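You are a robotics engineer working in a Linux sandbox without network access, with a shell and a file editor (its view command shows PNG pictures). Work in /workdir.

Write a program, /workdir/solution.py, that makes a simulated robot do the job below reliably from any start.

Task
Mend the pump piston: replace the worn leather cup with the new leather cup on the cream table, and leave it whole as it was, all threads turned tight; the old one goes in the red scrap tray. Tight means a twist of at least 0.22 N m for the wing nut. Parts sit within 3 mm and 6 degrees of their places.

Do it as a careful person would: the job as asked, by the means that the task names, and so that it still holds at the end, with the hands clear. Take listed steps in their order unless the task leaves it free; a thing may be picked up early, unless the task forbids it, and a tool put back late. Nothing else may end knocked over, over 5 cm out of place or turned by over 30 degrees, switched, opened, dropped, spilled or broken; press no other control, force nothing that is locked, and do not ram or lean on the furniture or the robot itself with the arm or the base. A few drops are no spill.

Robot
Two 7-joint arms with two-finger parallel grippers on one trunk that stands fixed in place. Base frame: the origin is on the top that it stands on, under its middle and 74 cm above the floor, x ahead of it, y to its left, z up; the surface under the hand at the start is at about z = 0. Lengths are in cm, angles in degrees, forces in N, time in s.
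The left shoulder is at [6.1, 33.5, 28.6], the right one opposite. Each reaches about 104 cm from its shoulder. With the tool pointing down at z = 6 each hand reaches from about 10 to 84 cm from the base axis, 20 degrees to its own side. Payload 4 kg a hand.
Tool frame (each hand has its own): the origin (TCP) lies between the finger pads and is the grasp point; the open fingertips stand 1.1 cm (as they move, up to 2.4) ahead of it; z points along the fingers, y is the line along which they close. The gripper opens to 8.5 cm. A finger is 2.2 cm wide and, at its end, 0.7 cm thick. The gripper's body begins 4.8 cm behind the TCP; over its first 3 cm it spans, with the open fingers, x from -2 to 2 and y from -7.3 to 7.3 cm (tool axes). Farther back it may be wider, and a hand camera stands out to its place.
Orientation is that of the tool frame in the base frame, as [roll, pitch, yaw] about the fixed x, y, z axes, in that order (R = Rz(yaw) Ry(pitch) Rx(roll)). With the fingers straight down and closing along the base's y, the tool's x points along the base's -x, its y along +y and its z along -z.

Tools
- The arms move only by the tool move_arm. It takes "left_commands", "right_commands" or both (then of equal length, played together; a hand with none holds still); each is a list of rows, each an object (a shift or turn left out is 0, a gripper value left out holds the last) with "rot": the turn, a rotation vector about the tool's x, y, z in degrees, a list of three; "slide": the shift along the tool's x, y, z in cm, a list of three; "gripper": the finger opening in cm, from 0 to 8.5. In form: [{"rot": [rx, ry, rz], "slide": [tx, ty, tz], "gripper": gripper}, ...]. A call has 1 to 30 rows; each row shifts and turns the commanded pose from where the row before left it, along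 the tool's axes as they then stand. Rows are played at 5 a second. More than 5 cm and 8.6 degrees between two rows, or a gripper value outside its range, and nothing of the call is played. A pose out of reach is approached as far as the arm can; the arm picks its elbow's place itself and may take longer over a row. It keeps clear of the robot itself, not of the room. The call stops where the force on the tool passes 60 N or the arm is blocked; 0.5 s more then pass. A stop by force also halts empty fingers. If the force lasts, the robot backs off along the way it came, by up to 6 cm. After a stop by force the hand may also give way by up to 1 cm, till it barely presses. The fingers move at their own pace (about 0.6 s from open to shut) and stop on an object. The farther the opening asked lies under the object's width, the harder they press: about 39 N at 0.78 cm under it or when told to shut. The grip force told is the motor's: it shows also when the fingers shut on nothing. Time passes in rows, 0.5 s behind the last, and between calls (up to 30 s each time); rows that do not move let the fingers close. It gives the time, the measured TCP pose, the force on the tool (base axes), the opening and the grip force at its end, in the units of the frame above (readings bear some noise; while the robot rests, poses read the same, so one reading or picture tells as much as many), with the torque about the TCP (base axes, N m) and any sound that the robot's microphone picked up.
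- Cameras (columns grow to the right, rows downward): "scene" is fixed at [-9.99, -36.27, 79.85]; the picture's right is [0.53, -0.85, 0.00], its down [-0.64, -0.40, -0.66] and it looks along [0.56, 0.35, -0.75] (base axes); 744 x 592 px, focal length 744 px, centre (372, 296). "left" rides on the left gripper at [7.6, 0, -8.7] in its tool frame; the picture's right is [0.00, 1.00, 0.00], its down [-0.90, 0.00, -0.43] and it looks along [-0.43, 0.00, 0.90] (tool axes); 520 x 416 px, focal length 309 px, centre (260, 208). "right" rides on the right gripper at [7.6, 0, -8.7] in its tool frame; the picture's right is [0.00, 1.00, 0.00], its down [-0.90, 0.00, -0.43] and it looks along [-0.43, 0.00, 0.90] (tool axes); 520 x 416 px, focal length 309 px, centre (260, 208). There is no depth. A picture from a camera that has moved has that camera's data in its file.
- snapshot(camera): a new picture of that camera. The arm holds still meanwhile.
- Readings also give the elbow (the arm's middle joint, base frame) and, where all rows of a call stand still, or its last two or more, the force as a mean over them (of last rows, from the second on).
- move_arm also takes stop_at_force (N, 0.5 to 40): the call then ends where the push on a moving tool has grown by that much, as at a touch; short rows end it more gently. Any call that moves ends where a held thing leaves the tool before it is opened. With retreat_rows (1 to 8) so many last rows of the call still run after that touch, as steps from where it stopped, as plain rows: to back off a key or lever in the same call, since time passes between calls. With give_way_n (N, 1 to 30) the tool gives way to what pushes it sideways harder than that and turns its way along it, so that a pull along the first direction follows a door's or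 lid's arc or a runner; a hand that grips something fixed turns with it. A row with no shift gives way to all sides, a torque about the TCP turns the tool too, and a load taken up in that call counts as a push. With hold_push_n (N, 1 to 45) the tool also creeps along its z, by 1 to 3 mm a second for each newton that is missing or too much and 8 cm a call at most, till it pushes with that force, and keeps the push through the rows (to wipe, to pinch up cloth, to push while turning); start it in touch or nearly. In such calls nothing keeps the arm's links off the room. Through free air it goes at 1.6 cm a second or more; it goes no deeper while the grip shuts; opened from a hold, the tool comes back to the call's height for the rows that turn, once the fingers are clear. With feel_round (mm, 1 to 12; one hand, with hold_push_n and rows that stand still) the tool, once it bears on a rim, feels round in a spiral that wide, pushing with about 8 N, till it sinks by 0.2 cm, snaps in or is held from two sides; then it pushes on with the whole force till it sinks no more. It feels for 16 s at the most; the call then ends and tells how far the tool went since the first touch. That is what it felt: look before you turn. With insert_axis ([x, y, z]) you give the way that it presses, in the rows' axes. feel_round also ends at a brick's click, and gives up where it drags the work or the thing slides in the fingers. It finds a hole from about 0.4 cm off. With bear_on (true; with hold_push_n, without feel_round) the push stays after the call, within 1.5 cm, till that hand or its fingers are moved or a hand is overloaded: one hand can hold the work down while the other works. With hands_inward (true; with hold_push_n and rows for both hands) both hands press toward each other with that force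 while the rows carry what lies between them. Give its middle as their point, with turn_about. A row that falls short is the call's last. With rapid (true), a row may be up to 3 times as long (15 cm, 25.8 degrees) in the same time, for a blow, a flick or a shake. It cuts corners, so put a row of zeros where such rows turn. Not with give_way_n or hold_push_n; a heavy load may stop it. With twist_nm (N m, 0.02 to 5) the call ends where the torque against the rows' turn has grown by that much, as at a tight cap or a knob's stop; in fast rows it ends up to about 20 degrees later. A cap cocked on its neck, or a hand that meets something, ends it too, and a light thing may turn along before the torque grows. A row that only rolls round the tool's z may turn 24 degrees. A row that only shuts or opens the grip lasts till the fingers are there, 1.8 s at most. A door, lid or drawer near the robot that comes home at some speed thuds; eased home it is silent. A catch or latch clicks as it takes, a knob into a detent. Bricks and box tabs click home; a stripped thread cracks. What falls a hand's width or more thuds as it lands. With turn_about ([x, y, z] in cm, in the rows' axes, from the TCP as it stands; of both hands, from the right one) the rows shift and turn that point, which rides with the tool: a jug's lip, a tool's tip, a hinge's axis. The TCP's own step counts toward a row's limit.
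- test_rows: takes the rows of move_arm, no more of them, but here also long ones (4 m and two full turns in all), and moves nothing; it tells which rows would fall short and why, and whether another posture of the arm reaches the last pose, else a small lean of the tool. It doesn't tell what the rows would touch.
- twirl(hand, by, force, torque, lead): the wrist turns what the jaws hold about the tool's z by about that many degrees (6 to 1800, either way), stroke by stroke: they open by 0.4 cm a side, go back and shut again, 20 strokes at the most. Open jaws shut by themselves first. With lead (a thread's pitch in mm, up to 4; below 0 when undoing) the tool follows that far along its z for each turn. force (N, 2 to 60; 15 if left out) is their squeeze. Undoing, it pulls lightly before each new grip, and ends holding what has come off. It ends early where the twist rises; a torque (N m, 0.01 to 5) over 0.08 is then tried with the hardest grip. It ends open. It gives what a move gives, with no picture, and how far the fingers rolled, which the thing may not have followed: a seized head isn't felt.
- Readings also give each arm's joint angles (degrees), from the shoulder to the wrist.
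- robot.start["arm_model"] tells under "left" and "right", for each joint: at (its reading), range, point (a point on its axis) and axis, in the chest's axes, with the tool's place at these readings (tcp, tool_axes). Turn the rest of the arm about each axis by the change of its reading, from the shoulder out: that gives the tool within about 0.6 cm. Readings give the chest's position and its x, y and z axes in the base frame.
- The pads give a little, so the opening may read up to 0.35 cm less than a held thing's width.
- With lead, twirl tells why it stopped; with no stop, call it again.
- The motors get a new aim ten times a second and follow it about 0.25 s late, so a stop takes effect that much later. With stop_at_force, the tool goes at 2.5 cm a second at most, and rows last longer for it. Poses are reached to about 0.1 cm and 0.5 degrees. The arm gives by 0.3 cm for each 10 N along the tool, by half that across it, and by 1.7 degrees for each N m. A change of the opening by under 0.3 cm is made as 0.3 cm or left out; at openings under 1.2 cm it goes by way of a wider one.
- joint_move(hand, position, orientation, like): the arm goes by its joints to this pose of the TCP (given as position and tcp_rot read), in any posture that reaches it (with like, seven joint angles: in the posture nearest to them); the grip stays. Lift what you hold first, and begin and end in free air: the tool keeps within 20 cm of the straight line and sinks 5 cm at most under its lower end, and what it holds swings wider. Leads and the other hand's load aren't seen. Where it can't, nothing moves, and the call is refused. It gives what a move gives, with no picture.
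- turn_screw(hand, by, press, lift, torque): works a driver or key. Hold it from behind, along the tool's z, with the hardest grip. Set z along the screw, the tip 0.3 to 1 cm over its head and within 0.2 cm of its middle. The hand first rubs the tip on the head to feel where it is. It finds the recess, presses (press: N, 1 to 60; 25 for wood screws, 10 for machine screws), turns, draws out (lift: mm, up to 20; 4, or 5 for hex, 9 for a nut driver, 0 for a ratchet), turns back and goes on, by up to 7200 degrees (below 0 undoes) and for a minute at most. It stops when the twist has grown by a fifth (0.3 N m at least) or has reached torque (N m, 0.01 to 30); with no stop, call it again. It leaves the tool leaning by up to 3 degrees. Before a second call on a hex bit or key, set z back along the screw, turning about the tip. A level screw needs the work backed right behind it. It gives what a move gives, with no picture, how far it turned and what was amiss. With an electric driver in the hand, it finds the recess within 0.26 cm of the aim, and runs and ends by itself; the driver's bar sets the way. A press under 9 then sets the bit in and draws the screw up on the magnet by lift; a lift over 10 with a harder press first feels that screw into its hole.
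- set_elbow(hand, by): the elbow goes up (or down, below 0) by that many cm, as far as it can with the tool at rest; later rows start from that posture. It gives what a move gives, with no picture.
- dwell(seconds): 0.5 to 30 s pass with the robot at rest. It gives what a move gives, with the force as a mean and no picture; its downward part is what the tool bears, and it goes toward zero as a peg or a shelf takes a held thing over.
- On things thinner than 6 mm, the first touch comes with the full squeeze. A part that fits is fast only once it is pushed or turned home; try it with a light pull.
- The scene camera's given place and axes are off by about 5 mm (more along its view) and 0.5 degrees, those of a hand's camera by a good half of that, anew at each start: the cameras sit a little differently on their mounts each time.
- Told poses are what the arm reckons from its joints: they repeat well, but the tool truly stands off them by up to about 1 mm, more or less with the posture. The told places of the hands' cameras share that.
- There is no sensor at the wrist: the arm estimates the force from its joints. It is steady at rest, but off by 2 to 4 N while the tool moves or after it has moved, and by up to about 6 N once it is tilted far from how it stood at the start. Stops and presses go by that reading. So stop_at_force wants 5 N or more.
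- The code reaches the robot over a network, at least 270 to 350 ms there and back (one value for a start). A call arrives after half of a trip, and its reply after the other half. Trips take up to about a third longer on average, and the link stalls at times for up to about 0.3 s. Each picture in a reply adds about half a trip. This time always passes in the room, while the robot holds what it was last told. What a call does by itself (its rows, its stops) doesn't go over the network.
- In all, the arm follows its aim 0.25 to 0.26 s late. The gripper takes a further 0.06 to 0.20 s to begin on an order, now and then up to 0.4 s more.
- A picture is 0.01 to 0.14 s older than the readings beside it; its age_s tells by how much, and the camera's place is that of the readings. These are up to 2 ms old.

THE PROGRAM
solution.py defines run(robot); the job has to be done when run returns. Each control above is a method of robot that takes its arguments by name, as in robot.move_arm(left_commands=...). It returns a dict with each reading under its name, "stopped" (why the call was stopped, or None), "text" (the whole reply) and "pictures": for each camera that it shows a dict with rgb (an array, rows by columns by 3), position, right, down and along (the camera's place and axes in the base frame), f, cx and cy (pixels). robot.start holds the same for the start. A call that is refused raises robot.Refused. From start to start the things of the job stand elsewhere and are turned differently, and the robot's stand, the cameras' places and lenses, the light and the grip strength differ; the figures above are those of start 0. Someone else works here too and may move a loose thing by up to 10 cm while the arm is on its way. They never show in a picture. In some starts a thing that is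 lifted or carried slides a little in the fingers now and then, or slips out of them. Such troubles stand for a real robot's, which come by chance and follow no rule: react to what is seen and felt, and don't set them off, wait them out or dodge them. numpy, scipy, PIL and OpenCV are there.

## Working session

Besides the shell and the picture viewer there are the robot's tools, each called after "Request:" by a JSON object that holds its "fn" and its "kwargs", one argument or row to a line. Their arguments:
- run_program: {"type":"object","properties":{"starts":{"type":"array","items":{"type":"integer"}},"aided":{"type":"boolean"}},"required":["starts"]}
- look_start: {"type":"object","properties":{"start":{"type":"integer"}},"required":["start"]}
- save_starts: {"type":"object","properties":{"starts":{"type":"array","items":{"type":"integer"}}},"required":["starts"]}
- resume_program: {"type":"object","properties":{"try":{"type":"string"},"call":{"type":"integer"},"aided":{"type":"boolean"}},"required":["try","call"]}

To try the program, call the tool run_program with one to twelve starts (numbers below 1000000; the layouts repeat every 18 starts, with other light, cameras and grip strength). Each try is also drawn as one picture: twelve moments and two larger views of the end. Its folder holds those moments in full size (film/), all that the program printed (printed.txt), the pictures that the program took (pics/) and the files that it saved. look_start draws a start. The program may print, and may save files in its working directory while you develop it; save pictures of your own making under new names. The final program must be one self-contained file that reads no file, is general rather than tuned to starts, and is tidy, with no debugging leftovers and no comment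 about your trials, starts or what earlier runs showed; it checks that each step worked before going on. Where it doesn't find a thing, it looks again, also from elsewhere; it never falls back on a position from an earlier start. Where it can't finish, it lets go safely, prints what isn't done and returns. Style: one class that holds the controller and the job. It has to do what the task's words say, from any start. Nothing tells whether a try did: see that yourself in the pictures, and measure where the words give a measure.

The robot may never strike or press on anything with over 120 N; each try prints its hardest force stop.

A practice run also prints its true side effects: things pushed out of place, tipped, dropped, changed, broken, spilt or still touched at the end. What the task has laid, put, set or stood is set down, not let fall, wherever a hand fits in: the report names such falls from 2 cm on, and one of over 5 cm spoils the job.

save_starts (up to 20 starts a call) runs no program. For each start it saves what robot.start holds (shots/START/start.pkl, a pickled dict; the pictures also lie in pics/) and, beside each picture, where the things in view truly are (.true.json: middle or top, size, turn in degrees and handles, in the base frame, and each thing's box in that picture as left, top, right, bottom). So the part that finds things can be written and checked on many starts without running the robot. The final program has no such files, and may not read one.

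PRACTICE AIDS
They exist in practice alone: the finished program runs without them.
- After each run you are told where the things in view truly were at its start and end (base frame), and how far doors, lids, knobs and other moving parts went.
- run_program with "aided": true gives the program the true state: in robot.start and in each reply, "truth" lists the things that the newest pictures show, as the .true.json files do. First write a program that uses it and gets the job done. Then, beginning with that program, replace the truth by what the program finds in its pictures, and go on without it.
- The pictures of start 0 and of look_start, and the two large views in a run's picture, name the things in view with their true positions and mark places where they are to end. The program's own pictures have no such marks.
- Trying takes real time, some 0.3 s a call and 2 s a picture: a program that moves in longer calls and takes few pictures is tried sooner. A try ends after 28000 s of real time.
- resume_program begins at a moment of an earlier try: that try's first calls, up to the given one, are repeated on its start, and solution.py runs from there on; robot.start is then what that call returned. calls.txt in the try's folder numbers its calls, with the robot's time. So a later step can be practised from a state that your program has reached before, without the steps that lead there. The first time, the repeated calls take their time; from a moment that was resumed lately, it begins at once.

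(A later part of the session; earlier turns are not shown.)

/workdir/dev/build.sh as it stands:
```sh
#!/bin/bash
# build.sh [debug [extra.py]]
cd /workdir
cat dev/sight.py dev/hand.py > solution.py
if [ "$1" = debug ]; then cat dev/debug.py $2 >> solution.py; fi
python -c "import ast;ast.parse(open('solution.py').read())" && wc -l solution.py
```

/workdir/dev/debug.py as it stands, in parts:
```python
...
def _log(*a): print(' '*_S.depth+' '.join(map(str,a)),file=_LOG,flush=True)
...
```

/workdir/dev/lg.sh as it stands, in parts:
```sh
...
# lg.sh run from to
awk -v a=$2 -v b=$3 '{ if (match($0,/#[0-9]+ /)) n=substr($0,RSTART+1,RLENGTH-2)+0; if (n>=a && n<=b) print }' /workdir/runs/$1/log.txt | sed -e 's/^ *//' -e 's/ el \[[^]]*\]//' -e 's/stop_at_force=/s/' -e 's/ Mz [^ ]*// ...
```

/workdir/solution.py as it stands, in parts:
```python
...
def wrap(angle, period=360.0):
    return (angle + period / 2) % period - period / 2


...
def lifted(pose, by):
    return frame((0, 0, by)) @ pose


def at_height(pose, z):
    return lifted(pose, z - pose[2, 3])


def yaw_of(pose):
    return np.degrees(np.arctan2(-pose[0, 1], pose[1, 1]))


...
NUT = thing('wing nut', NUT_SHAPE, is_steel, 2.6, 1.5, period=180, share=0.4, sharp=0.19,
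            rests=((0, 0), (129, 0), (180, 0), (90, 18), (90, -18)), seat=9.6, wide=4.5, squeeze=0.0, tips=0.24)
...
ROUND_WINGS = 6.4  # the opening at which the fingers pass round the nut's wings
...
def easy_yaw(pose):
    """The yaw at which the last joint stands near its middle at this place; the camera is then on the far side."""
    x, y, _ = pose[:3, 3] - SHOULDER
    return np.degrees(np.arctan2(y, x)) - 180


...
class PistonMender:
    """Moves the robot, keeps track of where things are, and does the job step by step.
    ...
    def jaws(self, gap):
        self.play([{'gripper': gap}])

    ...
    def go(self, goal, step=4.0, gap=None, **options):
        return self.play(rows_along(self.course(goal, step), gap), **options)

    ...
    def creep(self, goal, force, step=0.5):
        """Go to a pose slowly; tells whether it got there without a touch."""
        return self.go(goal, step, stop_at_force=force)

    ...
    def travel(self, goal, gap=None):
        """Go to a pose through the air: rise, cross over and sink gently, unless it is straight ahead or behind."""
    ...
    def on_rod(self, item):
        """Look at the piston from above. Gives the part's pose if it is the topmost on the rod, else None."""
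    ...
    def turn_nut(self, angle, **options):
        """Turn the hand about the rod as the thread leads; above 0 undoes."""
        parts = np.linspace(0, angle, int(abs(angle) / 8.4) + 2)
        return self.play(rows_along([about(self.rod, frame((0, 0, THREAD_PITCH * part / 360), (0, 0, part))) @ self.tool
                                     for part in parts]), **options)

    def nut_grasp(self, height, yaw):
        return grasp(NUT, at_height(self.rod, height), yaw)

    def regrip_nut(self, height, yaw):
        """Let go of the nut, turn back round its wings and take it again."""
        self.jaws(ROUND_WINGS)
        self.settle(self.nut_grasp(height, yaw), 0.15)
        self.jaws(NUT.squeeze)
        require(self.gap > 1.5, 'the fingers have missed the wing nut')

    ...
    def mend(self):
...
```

Request:
{"fn": "run_program", "kwargs": {
  "starts": [4001,4002,4003,4004,4005,4006,4007,4008,4009,4010,4011,4012]
}}

```text
start 4001: the program ran to its end; ended at 823 s after 360 calls; force stops 0; side effects: none; picture: runs/033_start4001/film.png
truly, at the start (base frame, cm): leather cup middle [28.5, 5.0, 5.0], turned -90.0 degrees; piston spacer middle [28.5, 5.0, 5.7], turned -90.0 degrees; leather cup middle [35.9, 17.5, 0.8], turned -65.0 degrees; brass follower middle [28.5, 5.0, 8.4], turned -90.0 degrees; wing nut middle [28.5, 5.0, 10.6], turned -90.0 degrees; worn leather cup middle [28.5, 5.0, 7.6], turned -90.0 degrees; pump scrap top [33.5, -22.0, 0.4], turned -90.0 degrees; leaflet middle [58.8, 15.1, 13.3], turned -78.0 degrees; red scrap tray middle [33.5, -22.0, 1.2], turned -90.0 degrees
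truly, at the end (base frame, cm): leather cup middle [28.5, 5.0, 5.0], turned -90.0 degrees; piston spacer middle [28.5, 5.0, 5.7], turned -90.0 degrees; leather cup middle [28.5, 5.0, 7.6], turned -67.0 degrees; brass follower middle [28.5, 5.0, 8.4], turned -76.0 degrees; wing nut middle [28.5, 5.0, 10.6], turned -21.0 degrees; worn leather cup middle [33.8, -22.2, 1.2], turned -135.0 degrees; pump scrap top [33.5, -22.0, 0.4], turned -90.0 degrees; red scrap tray middle [33.5, -22.0, 1.2], turned -90.0 degrees
Setback: the wing nut has not caught the thread.
The piston is mended and the worn cup lies in the tray.

start 4002: the program ran to its end; ended at 725 s after 317 calls; force stops 0; side effects: none; picture: runs/033_start4002/film.png
truly, at the start (base frame, cm): leather cup middle [40.0, -6.5, 5.0], turned 0.0 degrees; piston spacer middle [40.0, -6.5, 5.7], turned 0.0 degrees; leather cup middle [38.8, 4.5, 0.8], turned 57.0 degrees; brass follower middle [40.0, -6.5, 8.4], turned 0.0 degrees; wing nut middle [40.0, -6.5, 10.6], turned 0.0 degrees; worn leather cup middle [40.0, -6.5, 7.6], turned 0.0 degrees; pump scrap top [67.0, -1.5, 0.4], turned 0.0 degrees; leaflet middle [41.4, 24.7, 13.3], turned 4.0 degrees; red scrap tray middle [67.0, -1.5, 1.2], turned 0.0 degrees
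truly, at the end (base frame, cm): leather cup middle [40.0, -6.5, 5.0], turned 0.0 degrees; piston spacer middle [40.0, -6.5, 5.7], turned 0.0 degrees; leather cup middle [40.0, -6.5, 7.6], turned 52.0 degrees; brass follower middle [40.0, -6.5, 8.4], turned -7.0 degrees; wing nut middle [40.0, -6.5, 10.6], turned -65.0 degrees; worn leather cup middle [66.8, -1.7, 1.2], turned 29.0 degrees; pump scrap top [67.0, -1.5, 0.4], turned 0.0 degrees; red scrap tray middle [67.0, -1.5, 1.2], turned 0.0 degrees; leaflet middle [41.4, 24.7, 13.3], turned 4.0 degrees
The piston is mended and the worn cup lies in the tray.

start 4003: the program ran to its end; ended at 985 s after 448 calls; force stops 0; side effects: none; picture: runs/033_start4003/film.png
truly, at the start (base frame, cm): leather cup middle [40.0, -6.5, 5.0], turned 0.0 degrees; piston spacer middle [40.0, -6.5, 5.7], turned 0.0 degrees; leather cup middle [37.7, 6.5, 0.8], turned 162.0 degrees; brass follower middle [40.0, -6.5, 8.4], turned 0.0 degrees; wing nut middle [40.0, -6.5, 10.6], turned 0.0 degrees; worn leather cup middle [40.0, -6.5, 7.6], turned 0.0 degrees; pump scrap top [67.0, -1.5, 0.4], turned 0.0 degrees; leaflet middle [40.4, 25.4, 13.3], turned -8.0 degrees; red scrap tray middle [67.0, -1.5, 1.2], turned 0.0 degrees
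truly, at the end (base frame, cm): leather cup middle [40.0, -6.5, 5.0], turned 0.0 degrees; piston spacer middle [40.0, -6.5, 5.7], turned 0.0 degrees; leather cup middle [40.0, -6.6, 7.6], turned -175.0 degrees; brass follower middle [40.0, -6.5, 8.4], turned -9.0 degrees; wing nut middle [40.0, -6.5, 10.6], turned 168.0 degrees; worn leather cup middle [66.9, -1.2, 1.2], turned 29.0 degrees; pump scrap top [67.0, -1.5, 0.4], turned 0.0 degrees; red scrap tray middle [67.0, -1.5, 1.2], turned 0.0 degrees; leaflet middle [40.4, 25.4, 13.3], turned -8.0 degrees
Setback: the wing nut has not caught the thread.
Setback: the wing nut is not between the fingers.
The piston is mended and the worn cup lies in the tray.

start 4004: the program ran to its end; ended at 746 s after 339 calls; force stops 0; side effects: none; picture: runs/033_start4004/film.png
truly, at the start (base frame, cm): leather cup middle [45.0, -1.5, 5.0], turned 0.0 degrees; piston spacer middle [45.0, -1.5, 5.7], turned 0.0 degrees; leather cup middle [45.0, -13.8, 0.8], turned 161.0 degrees; brass follower middle [45.0, -1.5, 8.4], turned 0.0 degrees; wing nut middle [45.0, -1.5, 10.6], turned 0.0 degrees; worn leather cup middle [45.0, -1.5, 7.6], turned 0.0 degrees; pump scrap top [72.0, 3.5, 0.4], turned 0.0 degrees; leaflet middle [44.0, 28.4, 13.3], turned -2.0 degrees
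truly, at the end (base frame, cm): leather cup middle [45.0, -1.5, 5.0], turned 0.0 degrees; piston spacer middle [45.0, -1.5, 5.7], turned 0.0 degrees; leather cup middle [45.1, -1.5, 7.6], turned 154.0 degrees; brass follower middle [45.1, -1.5, 8.4], turned -6.0 degrees; wing nut middle [45.0, -1.5, 10.6], turned -39.0 degrees; worn leather cup middle [72.3, 3.4, 1.2], turned 15.0 degrees; pump scrap top [72.0, 3.5, 0.4], turned 0.0 degrees; red scrap tray middle [72.0, 3.5, 1.2], turned 0.0 degrees; leaflet middle [44.0, 28.4, 13.3], turned -2.0 degrees
The piston is mended and the worn cup lies in the tray.

start 4005: the program ran to its end; ended at 717 s after 307 calls; force stops 0; side effects: none; picture: runs/033_start4005/film.png
truly, at the start (base frame, cm): leather cup middle [40.0, -6.5, 5.0], turned 0.0 degrees; piston spacer middle [40.0, -6.5, 5.7], turned 0.0 degrees; leather cup middle [32.7, 2.0, 0.8], turned 82.0 degrees; brass follower middle [40.0, -6.5, 8.4], turned 0.0 degrees; wing nut middle [40.0, -6.5, 10.6], turned 0.0 degrees; worn leather cup middle [40.0, -6.5, 7.6], turned 0.0 degrees; pump scrap top [67.0, -1.5, 0.4], turned 0.0 degrees; leaflet middle [46.2, 26.4, 13.3], turned 9.0 degrees; red scrap tray middle [67.0, -1.5, 1.2], turned 0.0 degrees
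truly, at the end (base frame, cm): leather cup middle [40.0, -6.5, 5.0], turned -1.0 degrees; piston spacer middle [40.0, -6.5, 5.7], turned -1.0 degrees; leather cup middle [40.0, -6.5, 7.6], turned 28.0 degrees; brass follower middle [40.0, -6.5, 8.4], turned -8.0 degrees; wing nut middle [40.0, -6.5, 10.6], turned -47.0 degrees; worn leather cup middle [67.0, -1.2, 1.2], turned 29.0 degrees; pump scrap top [67.0, -1.5, 0.4], turned 0.0 degrees; red scrap tray middle [67.0, -1.5, 1.2], turned 0.0 degrees; leaflet middle [46.2, 26.4, 13.3], turned 9.0 degrees
The piston is mended and the worn cup lies in the tray.

start 4006: the program ran to its end; ended at 723 s after 327 calls; force stops 0; side effects: none; picture: runs/033_start4006/film.png
truly, at the start (base frame, cm): leather cup middle [28.5, 5.0, 5.0], turned -90.0 degrees; piston spacer middle [28.5, 5.0, 5.7], turned -90.0 degrees; leather cup middle [24.9, 23.0, 0.8], turned -142.0 degrees; brass follower middle [28.5, 5.0, 8.4], turned -90.0 degrees; wing nut middle [28.5, 5.0, 10.6], turned -90.0 degrees; worn leather cup middle [28.5, 5.0, 7.6], turned -90.0 degrees; pump scrap top [33.5, -22.0, 0.4], turned -90.0 degrees; leaflet middle [58.8, 12.8, 13.3], turned -99.0 degrees; red scrap tray middle [33.5, -22.0, 1.2], turned -90.0 degrees
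truly, at the end (base frame, cm): leather cup middle [28.5, 5.0, 5.0], turned -90.0 degrees; piston spacer middle [28.5, 5.0, 5.7], turned -90.0 degrees; leather cup middle [28.5, 5.0, 7.6], turned -160.0 degrees; brass follower middle [28.5, 5.0, 8.4], turned -94.0 degrees; wing nut middle [28.5, 5.0, 10.6], turned 0.0 degrees; worn leather cup middle [34.0, -22.3, 1.2], turned -135.0 degrees; pump scrap top [33.5, -22.0, 0.4], turned -90.0 degrees; red scrap tray middle [33.5, -22.0, 1.2], turned -90.0 degrees
Setback: the follower is not between the fingers.
The piston is mended and the worn cup lies in the tray.

start 4007: the program ran to its end; ended at 806 s after 396 calls; force stops 0; side effects: none; picture: runs/033_start4007/film.png
truly, at the start (base frame, cm): leather cup middle [30.8, -18.7, 5.0], turned -45.0 degrees; piston spacer middle [30.8, -18.7, 5.7], turned -45.0 degrees; leather cup middle [40.1, -12.5, 0.8], turned 165.0 degrees; brass follower middle [30.8, -18.7, 8.4], turned -45.0 degrees; wing nut middle [30.8, -18.7, 10.6], turned -45.0 degrees; worn leather cup middle [30.8, -18.7, 7.6], turned -45.0 degrees; pump scrap top [53.4, -34.3, 0.4], turned -45.0 degrees; leaflet middle [51.9, 10.9, 13.3], turned -55.0 degrees; red scrap tray middle [53.4, -34.3, 1.2], turned -45.0 degrees
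truly, at the end (base frame, cm): leather cup middle [30.8, -18.8, 5.0], turned -45.0 degrees; piston spacer middle [30.8, -18.8, 5.7], turned -45.0 degrees; leather cup middle [30.8, -18.7, 7.6], turned 165.0 degrees; brass follower middle [30.7, -18.7, 8.4], turned -45.0 degrees; wing nut middle [30.8, -18.7, 10.6], turned -70.0 degrees; worn leather cup middle [53.3, -34.2, 1.2], turned -59.0 degrees; pump scrap top [53.4, -34.3, 0.4], turned -45.0 degrees; red scrap tray middle [53.4, -34.3, 1.2], turned -45.0 degrees
Setback: something is in the way under the wing nut.
The piston is mended and the worn cup lies in the tray.

start 4008: the program ran to its end; ended at 852 s after 403 calls; force stops 0; side effects: none; picture: runs/033_start4008/film.png
truly, at the start (base frame, cm): leather cup middle [27.2, -22.3, 5.0], turned -45.0 degrees; piston spacer middle [27.2, -22.3, 5.7], turned -45.0 degrees; brass follower middle [27.2, -22.3, 8.4], turned -45.0 degrees; wing nut middle [27.2, -22.3, 10.6], turned -45.0 degrees; worn leather cup middle [27.2, -22.3, 7.6], turned -45.0 degrees; pump scrap top [49.9, -37.8, 0.4], turned -45.0 degrees; leaflet middle [51.6, -9.5, 13.3], turned -36.0 degrees; red scrap tray middle [49.9, -37.8, 1.2], turned -45.0 degrees
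truly, at the end (base frame, cm): leather cup middle [27.2, -22.3, 5.0], turned -45.0 degrees; piston spacer middle [27.2, -22.3, 5.7], turned -45.0 degrees; leather cup middle [27.3, -22.2, 7.6], turned -135.0 degrees; brass follower middle [27.3, -22.3, 8.4], turned -48.0 degrees; wing nut middle [27.2, -22.3, 10.6], turned 122.0 degrees; worn leather cup middle [49.7, -37.4, 1.2], turned -62.0 degrees; pump scrap top [49.9, -37.8, 0.4], turned -45.0 degrees; red scrap tray middle [49.9, -37.8, 1.2], turned -45.0 degrees; leaflet middle [51.6, -9.5, 13.3], turned -36.0 degrees
Setback: the follower is not between the fingers.
The piston is mended and the worn cup lies in the tray.

start 4009: the program ran to its end; ended at 743 s after 330 calls; force stops 0; side effects: none; picture: runs/033_start4009/film.png
truly, at the start (base frame, cm): leather cup middle [28.5, 5.0, 5.0], turned -90.0 degrees; piston spacer middle [28.5, 5.0, 5.7], turned -90.0 degrees; leather cup middle [32.2, 18.9, 0.8], turned -154.0 degrees; brass follower middle [28.5, 5.0, 8.4], turned -90.0 degrees; wing nut middle [28.5, 5.0, 10.6], turned -90.0 degrees; worn leather cup middle [28.5, 5.0, 7.6], turned -90.0 degrees; pump scrap top [33.5, -22.0, 0.4], turned -90.0 degrees; leaflet middle [56.2, 14.2, 13.3], turned -75.0 degrees; red scrap tray middle [33.5, -22.0, 1.2], turned -90.0 degrees; pump barrel middle [65.8, -45.1, 10.8], turned -140.0 degrees
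truly, at the end (base frame, cm): leather cup middle [28.5, 5.0, 5.0], turned -90.0 degrees; piston spacer middle [28.5, 5.0, 5.7], turned -90.0 degrees; leather cup middle [28.5, 5.0, 7.6], turned -156.0 degrees; brass follower middle [28.5, 4.9, 8.4], turned -90.0 degrees; wing nut middle [28.5, 5.0, 10.6], turned -23.0 degrees; worn leather cup middle [33.7, -22.2, 1.2], turned -120.0 degrees; pump scrap top [33.5, -22.0, 0.4], turned -90.0 degrees; red scrap tray middle [33.5, -22.0, 1.2], turned -90.0 degrees
The piston is mended and the worn cup lies in the tray.

start 4010: the program ran to its end; ended at 756 s after 346 calls; force stops 0; side effects: none; picture: runs/033_start4010/film.png
truly, at the start (base frame, cm): leather cup middle [45.0, -1.5, 5.0], turned 0.0 degrees; piston spacer middle [45.0, -1.5, 5.7], turned 0.0 degrees; leather cup middle [34.0, -2.1, 0.8], turned 7.0 degrees; brass follower middle [45.0, -1.5, 8.4], turned 0.0 degrees; wing nut middle [45.0, -1.5, 10.6], turned 0.0 degrees; worn leather cup middle [45.0, -1.5, 7.6], turned 0.0 degrees; pump scrap top [72.0, 3.5, 0.4], turned 0.0 degrees; leaflet middle [38.8, 33.6, 13.3], turned -13.0 degrees
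truly, at the end (base frame, cm): leather cup middle [45.0, -1.5, 5.0], turned -1.0 degrees; piston spacer middle [45.0, -1.5, 5.7], turned -1.0 degrees; leather cup middle [45.0, -1.5, 7.6], turned 21.0 degrees; brass follower middle [45.0, -1.5, 8.4], turned -6.0 degrees; wing nut middle [45.0, -1.5, 10.6], turned 136.0 degrees; worn leather cup middle [72.2, 3.4, 1.2], turned 11.0 degrees; pump scrap top [72.0, 3.5, 0.4], turned 0.0 degrees; red scrap tray middle [72.0, 3.5, 1.2], turned 0.0 degrees
The piston is mended and the worn cup lies in the tray.

start 4011: the program ran to its end; ended at 772 s after 345 calls; force stops 0; side effects: none; picture: runs/033_start4011/film.png
truly, at the start (base frame, cm): leather cup middle [45.0, -1.5, 5.0], turned 0.0 degrees; piston spacer middle [45.0, -1.5, 5.7], turned 0.0 degrees; leather cup middle [31.1, -5.0, 0.8], turned 59.0 degrees; brass follower middle [45.0, -1.5, 8.4], turned 0.0 degrees; wing nut middle [45.0, -1.5, 10.6], turned 0.0 degrees; worn leather cup middle [45.0, -1.5, 7.6], turned 0.0 degrees; pump scrap top [72.0, 3.5, 0.4], turned 0.0 degrees; leaflet middle [56.0, 28.8, 13.3], turned 1.0 degrees
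truly, at the end (base frame, cm): leather cup middle [45.0, -1.5, 5.0], turned 0.0 degrees; piston spacer middle [45.0, -1.5, 5.7], turned 0.0 degrees; leather cup middle [45.0, -1.5, 7.6], turned 54.0 degrees; brass follower middle [45.0, -1.5, 8.4], turned -7.0 degrees; wing nut middle [45.0, -1.5, 10.6], turned -114.0 degrees; worn leather cup middle [72.4, 3.6, 1.2], turned 12.0 degrees; pump scrap top [72.0, 3.5, 0.4], turned 0.0 degrees; red scrap tray middle [72.0, 3.5, 1.2], turned 0.0 degrees; leaflet middle [56.0, 28.8, 13.3], turned 1.0 degrees
The piston is mended and the worn cup lies in the tray.

start 4012: the program ran to its end; ended at 797 s after 355 calls; force stops 0; side effects: none; picture: runs/033_start4012/film.png
truly, at the start (base frame, cm): leather cup middle [40.0, -1.5, 5.0], turned 0.0 degrees; piston spacer middle [40.0, -1.5, 5.7], turned 0.0 degrees; leather cup middle [24.2, -4.5, 0.8], turned 126.0 degrees; brass follower middle [40.0, -1.5, 8.4], turned 0.0 degrees; wing nut middle [40.0, -1.5, 10.6], turned 0.0 degrees; worn leather cup middle [40.0, -1.5, 7.6], turned 0.0 degrees; pump scrap top [67.0, 3.5, 0.4], turned 0.0 degrees; leaflet middle [35.0, 32.4, 13.3], turned -9.0 degrees
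truly, at the end (base frame, cm): leather cup middle [40.0, -1.5, 5.0], turned 0.0 degrees; piston spacer middle [40.0, -1.5, 5.7], turned 0.0 degrees; leather cup middle [40.0, -1.5, 7.6], turned 115.0 degrees; brass follower middle [40.0, -1.5, 8.4], turned -38.0 degrees; wing nut middle [40.0, -1.5, 10.6], turned 138.0 degrees; worn leather cup middle [66.9, 3.2, 1.2], turned 30.0 degrees; pump scrap top [67.0, 3.5, 0.4], turned 0.0 degrees; red scrap tray middle [67.0, 3.5, 1.2], turned 0.0 degrees
Setback: the wing nut is not between the fingers.
Setback: the follower is not between the fingers.
The piston is mended and the worn cup lies in the tray.
```

```bash
cd /workdir && cp solution.py dev/final_033.py && cat > /tmp/x3.py <<'EOF'
def _probe(m,tag,steps):
    pose=m.on_rod(NUT); first=easy_yaw(pose)-90; yaw=first+wrap(yaw_of(pose)-first,180)
    m.travel(lifted(m.nut_grasp(pose[2,3],yaw),3),ROUND_WINGS); m.creep(m.nut_grasp(pose[2,3],yaw),10)
    idle=m.twist; m.regrip_nut(pose[2,3],yaw); out=[]
    for _ in range(steps):
        m.turn_nut(1.5); out.append(round(m.twist-idle,2))
    m.jaws(ROUND_WINGS); _log('@@',tag,'idle',idle,m.twist,out); m.go(at_height(m.tool,17))
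_sa=PistonMender.set_aside
def _sa2(s,item):
    return _sa(s,item)
def _main(m):
    m.mend(); _probe(m,'end',24)
EOF
dev/build.sh debug /tmp/x3.py
```

```text
1287 solution.py
```

Request:
{"fn": "run_program", "kwargs": {
  "starts": [4001,4003,4007,4011],
  "aided": true
}}

```text
start 4001: the program ran to its end; ended at 852 s after 390 calls; force stops 0; side effects: none; picture: runs/034_start4001/film.png
truly, at the start (base frame, cm): leather cup middle [28.5, 5.0, 5.0], turned -90.0 degrees; piston spacer middle [28.5, 5.0, 5.7], turned -90.0 degrees; leather cup middle [35.9, 17.5, 0.8], turned -65.0 degrees; brass follower middle [28.5, 5.0, 8.4], turned -90.0 degrees; wing nut middle [28.5, 5.0, 10.6], turned -90.0 degrees; worn leather cup middle [28.5, 5.0, 7.6], turned -90.0 degrees; pump scrap top [33.5, -22.0, 0.4], turned -90.0 degrees; leaflet middle [58.8, 15.1, 13.3], turned -78.0 degrees; red scrap tray middle [33.5, -22.0, 1.2], turned -90.0 degrees
truly, at the end (base frame, cm): leather cup middle [28.5, 5.0, 5.0], turned -90.0 degrees; piston spacer middle [28.5, 5.0, 5.7], turned -90.0 degrees; leather cup middle [28.5, 5.0, 7.6], turned -66.0 degrees; brass follower middle [28.5, 5.0, 8.4], turned -90.0 degrees; wing nut middle [28.5, 5.0, 10.6], turned -17.0 degrees; worn leather cup middle [33.8, -22.3, 1.2], turned -115.0 degrees; pump scrap top [33.5, -22.0, 0.4], turned -90.0 degrees; red scrap tray middle [33.5, -22.0, 1.2], turned -90.0 degrees; leaflet middle [58.8, 15.1, 13.3], turned -78.0 degrees
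Setback: the wing nut is not between the fingers.
The piston is mended and the worn cup lies in the tray.

start 4003: the program ran to its end; ended at 766 s after 343 calls; force stops 0; side effects: none; picture: runs/034_start4003/film.png
truly, at the start (base frame, cm): leather cup middle [40.0, -6.5, 5.0], turned 0.0 degrees; piston spacer middle [40.0, -6.5, 5.7], turned 0.0 degrees; leather cup middle [37.7, 6.5, 0.8], turned 162.0 degrees; brass follower middle [40.0, -6.5, 8.4], turned 0.0 degrees; wing nut middle [40.0, -6.5, 10.6], turned 0.0 degrees; worn leather cup middle [40.0, -6.5, 7.6], turned 0.0 degrees; pump scrap top [67.0, -1.5, 0.4], turned 0.0 degrees; leaflet middle [40.4, 25.4, 13.3], turned -8.0 degrees; red scrap tray middle [67.0, -1.5, 1.2], turned 0.0 degrees
truly, at the end (base frame, cm): leather cup middle [40.0, -6.5, 5.0], turned 0.0 degrees; piston spacer middle [40.0, -6.5, 5.7], turned 0.0 degrees; leather cup middle [40.0, -6.5, 7.6], turned -176.0 degrees; brass follower middle [40.0, -6.5, 8.4], turned -7.0 degrees; wing nut middle [40.0, -6.5, 10.6], turned -47.0 degrees; worn leather cup middle [66.9, -1.2, 1.2], turned 29.0 degrees; pump scrap top [67.0, -1.5, 0.4], turned 0.0 degrees; red scrap tray middle [67.0, -1.5, 1.2], turned 0.0 degrees; leaflet middle [40.4, 25.4, 13.3], turned -8.0 degrees
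The piston is mended and the worn cup lies in the tray.

start 4007: the program ran to its end; ended at 850 s after 433 calls; force stops 0; side effects: none; picture: runs/034_start4007/film.png
truly, at the start (base frame, cm): leather cup middle [30.8, -18.7, 5.0], turned -45.0 degrees; piston spacer middle [30.8, -18.7, 5.7], turned -45.0 degrees; leather cup middle [40.1, -12.5, 0.8], turned 165.0 degrees; brass follower middle [30.8, -18.7, 8.4], turned -45.0 degrees; wing nut middle [30.8, -18.7, 10.6], turned -45.0 degrees; worn leather cup middle [30.8, -18.7, 7.6], turned -45.0 degrees; pump scrap top [53.4, -34.3, 0.4], turned -45.0 degrees; leaflet middle [51.9, 10.9, 13.3], turned -55.0 degrees; red scrap tray middle [53.4, -34.3, 1.2], turned -45.0 degrees
truly, at the end (base frame, cm): leather cup middle [30.8, -18.8, 5.0], turned -45.0 degrees; piston spacer middle [30.8, -18.8, 5.7], turned -45.0 degrees; leather cup middle [30.7, -18.8, 7.6], turned 165.0 degrees; brass follower middle [30.7, -18.8, 8.4], turned -45.0 degrees; wing nut middle [30.8, -18.7, 10.6], turned -166.0 degrees; worn leather cup middle [53.5, -33.9, 1.2], turned -59.0 degrees; pump scrap top [53.4, -34.3, 0.4], turned -45.0 degrees; red scrap tray middle [53.4, -34.3, 1.2], turned -45.0 degrees; leaflet middle [51.9, 10.9, 13.3], turned -55.0 degrees
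Setback: something is in the way under the wing nut.
The piston is mended and the worn cup lies in the tray.

start 4011: the program ran to its end; ended at 812 s after 370 calls; force stops 0; side effects: none; picture: runs/034_start4011/film.png
truly, at the start (base frame, cm): leather cup middle [45.0, -1.5, 5.0], turned 0.0 degrees; piston spacer middle [45.0, -1.5, 5.7], turned 0.0 degrees; leather cup middle [31.1, -5.0, 0.8], turned 59.0 degrees; brass follower middle [45.0, -1.5, 8.4], turned 0.0 degrees; wing nut middle [45.0, -1.5, 10.6], turned 0.0 degrees; worn leather cup middle [45.0, -1.5, 7.6], turned 0.0 degrees; pump scrap top [72.0, 3.5, 0.4], turned 0.0 degrees; leaflet middle [56.0, 28.8, 13.3], turned 1.0 degrees
truly, at the end (base frame, cm): leather cup middle [45.0, -1.5, 5.0], turned -2.0 degrees; piston spacer middle [45.0, -1.5, 5.7], turned -2.0 degrees; leather cup middle [45.0, -1.5, 7.6], turned 54.0 degrees; brass follower middle [45.0, -1.5, 8.4], turned -6.0 degrees; wing nut middle [45.0, -1.5, 10.6], turned -40.0 degrees; worn leather cup middle [72.2, 3.5, 1.2], turned 13.0 degrees; pump scrap top [72.0, 3.5, 0.4], turned 0.0 degrees; red scrap tray middle [72.0, 3.5, 1.2], turned 0.0 degrees; leaflet middle [56.0, 28.8, 13.3], turned 1.0 degrees
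The piston is mended and the worn cup lies in the tray.
```

```bash
cd /workdir && grep -h '@@' runs/034_*/log.txt; python dev/rep.py 034 | grep -v -e '^  rod' | sed -e 's/right hand out of reach, approached as far as the arm can/OOR/' | cut -c1-200
```

```text
@@ end idle 0.11 -0.07 [-0.22, -0.23, -0.14, -0.15, -0.13, -0.16, -0.18, -0.12, -0.13, -0.06, -0.08, 0.03, 0.01, -0.03, -0.03, -0.08, -0.09, -0.18, -0.2, -0.33, -0.29, -0.33, -0.24, -0.37]
@@ end idle 0.27 0.09 [-0.35, -0.4, -0.36, -0.08, -0.19, -0.11, -0.09, -0.26, -0.21, -0.19, -0.33, -0.07, 0.01, -0.23, -0.13, -0.34, -0.47, -0.48, -0.5, -0.67, -0.73, -0.68, -0.68, -0.62]
@@ end idle 0.01 0.0 [0.14, -0.05, 0.03, -0.02, -0.07, 0.1, 0.01, 0.12, 0.18, 0.21, 0.23, 0.13, 0.07, -0.02, -0.13, -0.26, -0.2, -0.31, -0.14, -0.16, -0.23, -0.24, -0.43, -0.34]
@@ end idle -0.09 -0.14 [-0.17, -0.07, -0.11, -0.13, -0.1, -0.14, -0.02, -0.02, 0.02, 0.13, 0.09, 0.16, 0.15, 0.0, -0.18, -0.15, -0.38, -0.41, -0.45, -0.53, -0.26, -0.46, -0.61, -0.7]
== 034_start4001
  grip 0.46/0.01 0.52/0.02 0.69/0.02 0.68/0.01 0.64/0.02 0.65/0.02 0.69/0.02 0.69/0.02 0.68/0.01 0.65/0.02 0.51/0.02 0.55/0.02 0.53/0.02
  pulls 0.0 0.0 0.0 0.0 0.0 0.0 0.0 0.0 0.0 0.0 0.21 0.01  tight |idle0.08 0.42 0.57 0.63 1.03 0.1  feel 2
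    #252 ['stopped in row 4 (right hand): the held thing left the tool; the commanded pose is now the measured one']
    #253 !! the wing nut is not between the fingers
== 034_start4003
  grip 0.54/0.07 0.52/0.08 0.65/0.08 0.64/0.08 0.55/0.07 0.58/0.06 0.70/0.07 0.67/0.07 0.69/0.08 0.65/0.07 0.53/0.07 0.53/0.07
  pulls 0.0 0.0 0.0 0.0 0.0 0.01 0.0 0.0 0.0 0.0 0.22 0.0  tight |idle0.16 0.69 0.99 0.15  feel 4
== 034_start4007
  grip 0.49/-0.10 0.50/-0.10 0.53/-0.11 0.61/-0.07 0.61/-0.09 0.51/-0.10 0.44/-0.05 0.57/-0.08 0.57/-0.07 0.62/-0.08 0.58/-0.08 0.49/-0.10 0.49/-0.08
  pulls 0.0 0.0 0.0 0.01 0.01 0.0 0.0 0.0 0.0 0.0 0.23 0.0  tight |idle0.08 0.5 0.46 0.51 0.47 0.51 0.58 0.55 0.6 0.74 0.06  feel 4
    #150 ['OOR: row 11 (row 11: joint 1 at its end (1 is at the sho']
    #151 ['OOR: row 1 (row 1: joint 1 at its end (1 is at the shoul']
    #153 ['OOR: row 2 (row 2: joint 1 at its end (1 is at the shoul']
    #154 ['OOR: row 11 (row 11: joint 1 at its end (1 is at the sho']
    #155 ['OOR: row 5 (row 5: joint 1 at its end (1 is at the shoul']
    #156 ['OOR: row 9 (row 9: joint 1 at its end (1 is at the shoul']
    #157 !! something is in the way under the wing nut
== 034_start4011
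  grip 0.54/0.03 0.54/0.03 0.71/0.03 0.70/0.02 0.59/0.03 0.62/0.03 0.62/0.04 0.63/0.04 0.66/0.02 0.66/0.03 0.51/0.05 0.54/0.04
  pulls 0.0 0.0 0.0 0.0 0.01 0.0 0.0 0.0 0.0 0.0 0.1 0.0  tight |idle-0.03 0.32 0.3 0.35 0.42 0.34 0.75 -0.14  feel 2
    #188 ['OOR: row 4 (row 4: joint 4 at its end (1 is at the shoul']
```

```bash
cd /workdir && ls dev && cat dev/build.sh && wc -l solution.py dev/final_033.py && ls | head -50 && ls tries 2>/dev/null | tail -30
```

```text
D.json
D2.json
aided.py
base.py
build.sh
cal.pkl
cases.py
data.py
debug.py
dims.py
dv.py
ed.py
final_033.py
fit2.py
fitdims.py
geo.py
hand.py
hand_v1.py
hand_v2.py
hand_v3.py
hand_v4.py
lg.sh
moved.py
nuteval.py
nutset.py
rep.py
resume.py
sheet.py
sight.py
sight_v1.py
sight_v2.py
sight_v3.py
sight_v4.py
toss.py
tv.py
vis.py
#!/bin/bash
# build.sh [debug [extra.py]]
cd /workdir
cat dev/sight.py dev/hand.py > solution.py
if [ "$1" = debug ]; then cat dev/debug.py $2 >> solution.py; fi
python -c "import ast;ast.parse(open('solution.py').read())" && wc -l solution.py
  1287 solution.py
  1208 dev/final_033.py
  2495 total
dev
pics
runs
shots
solution.py
start0
```

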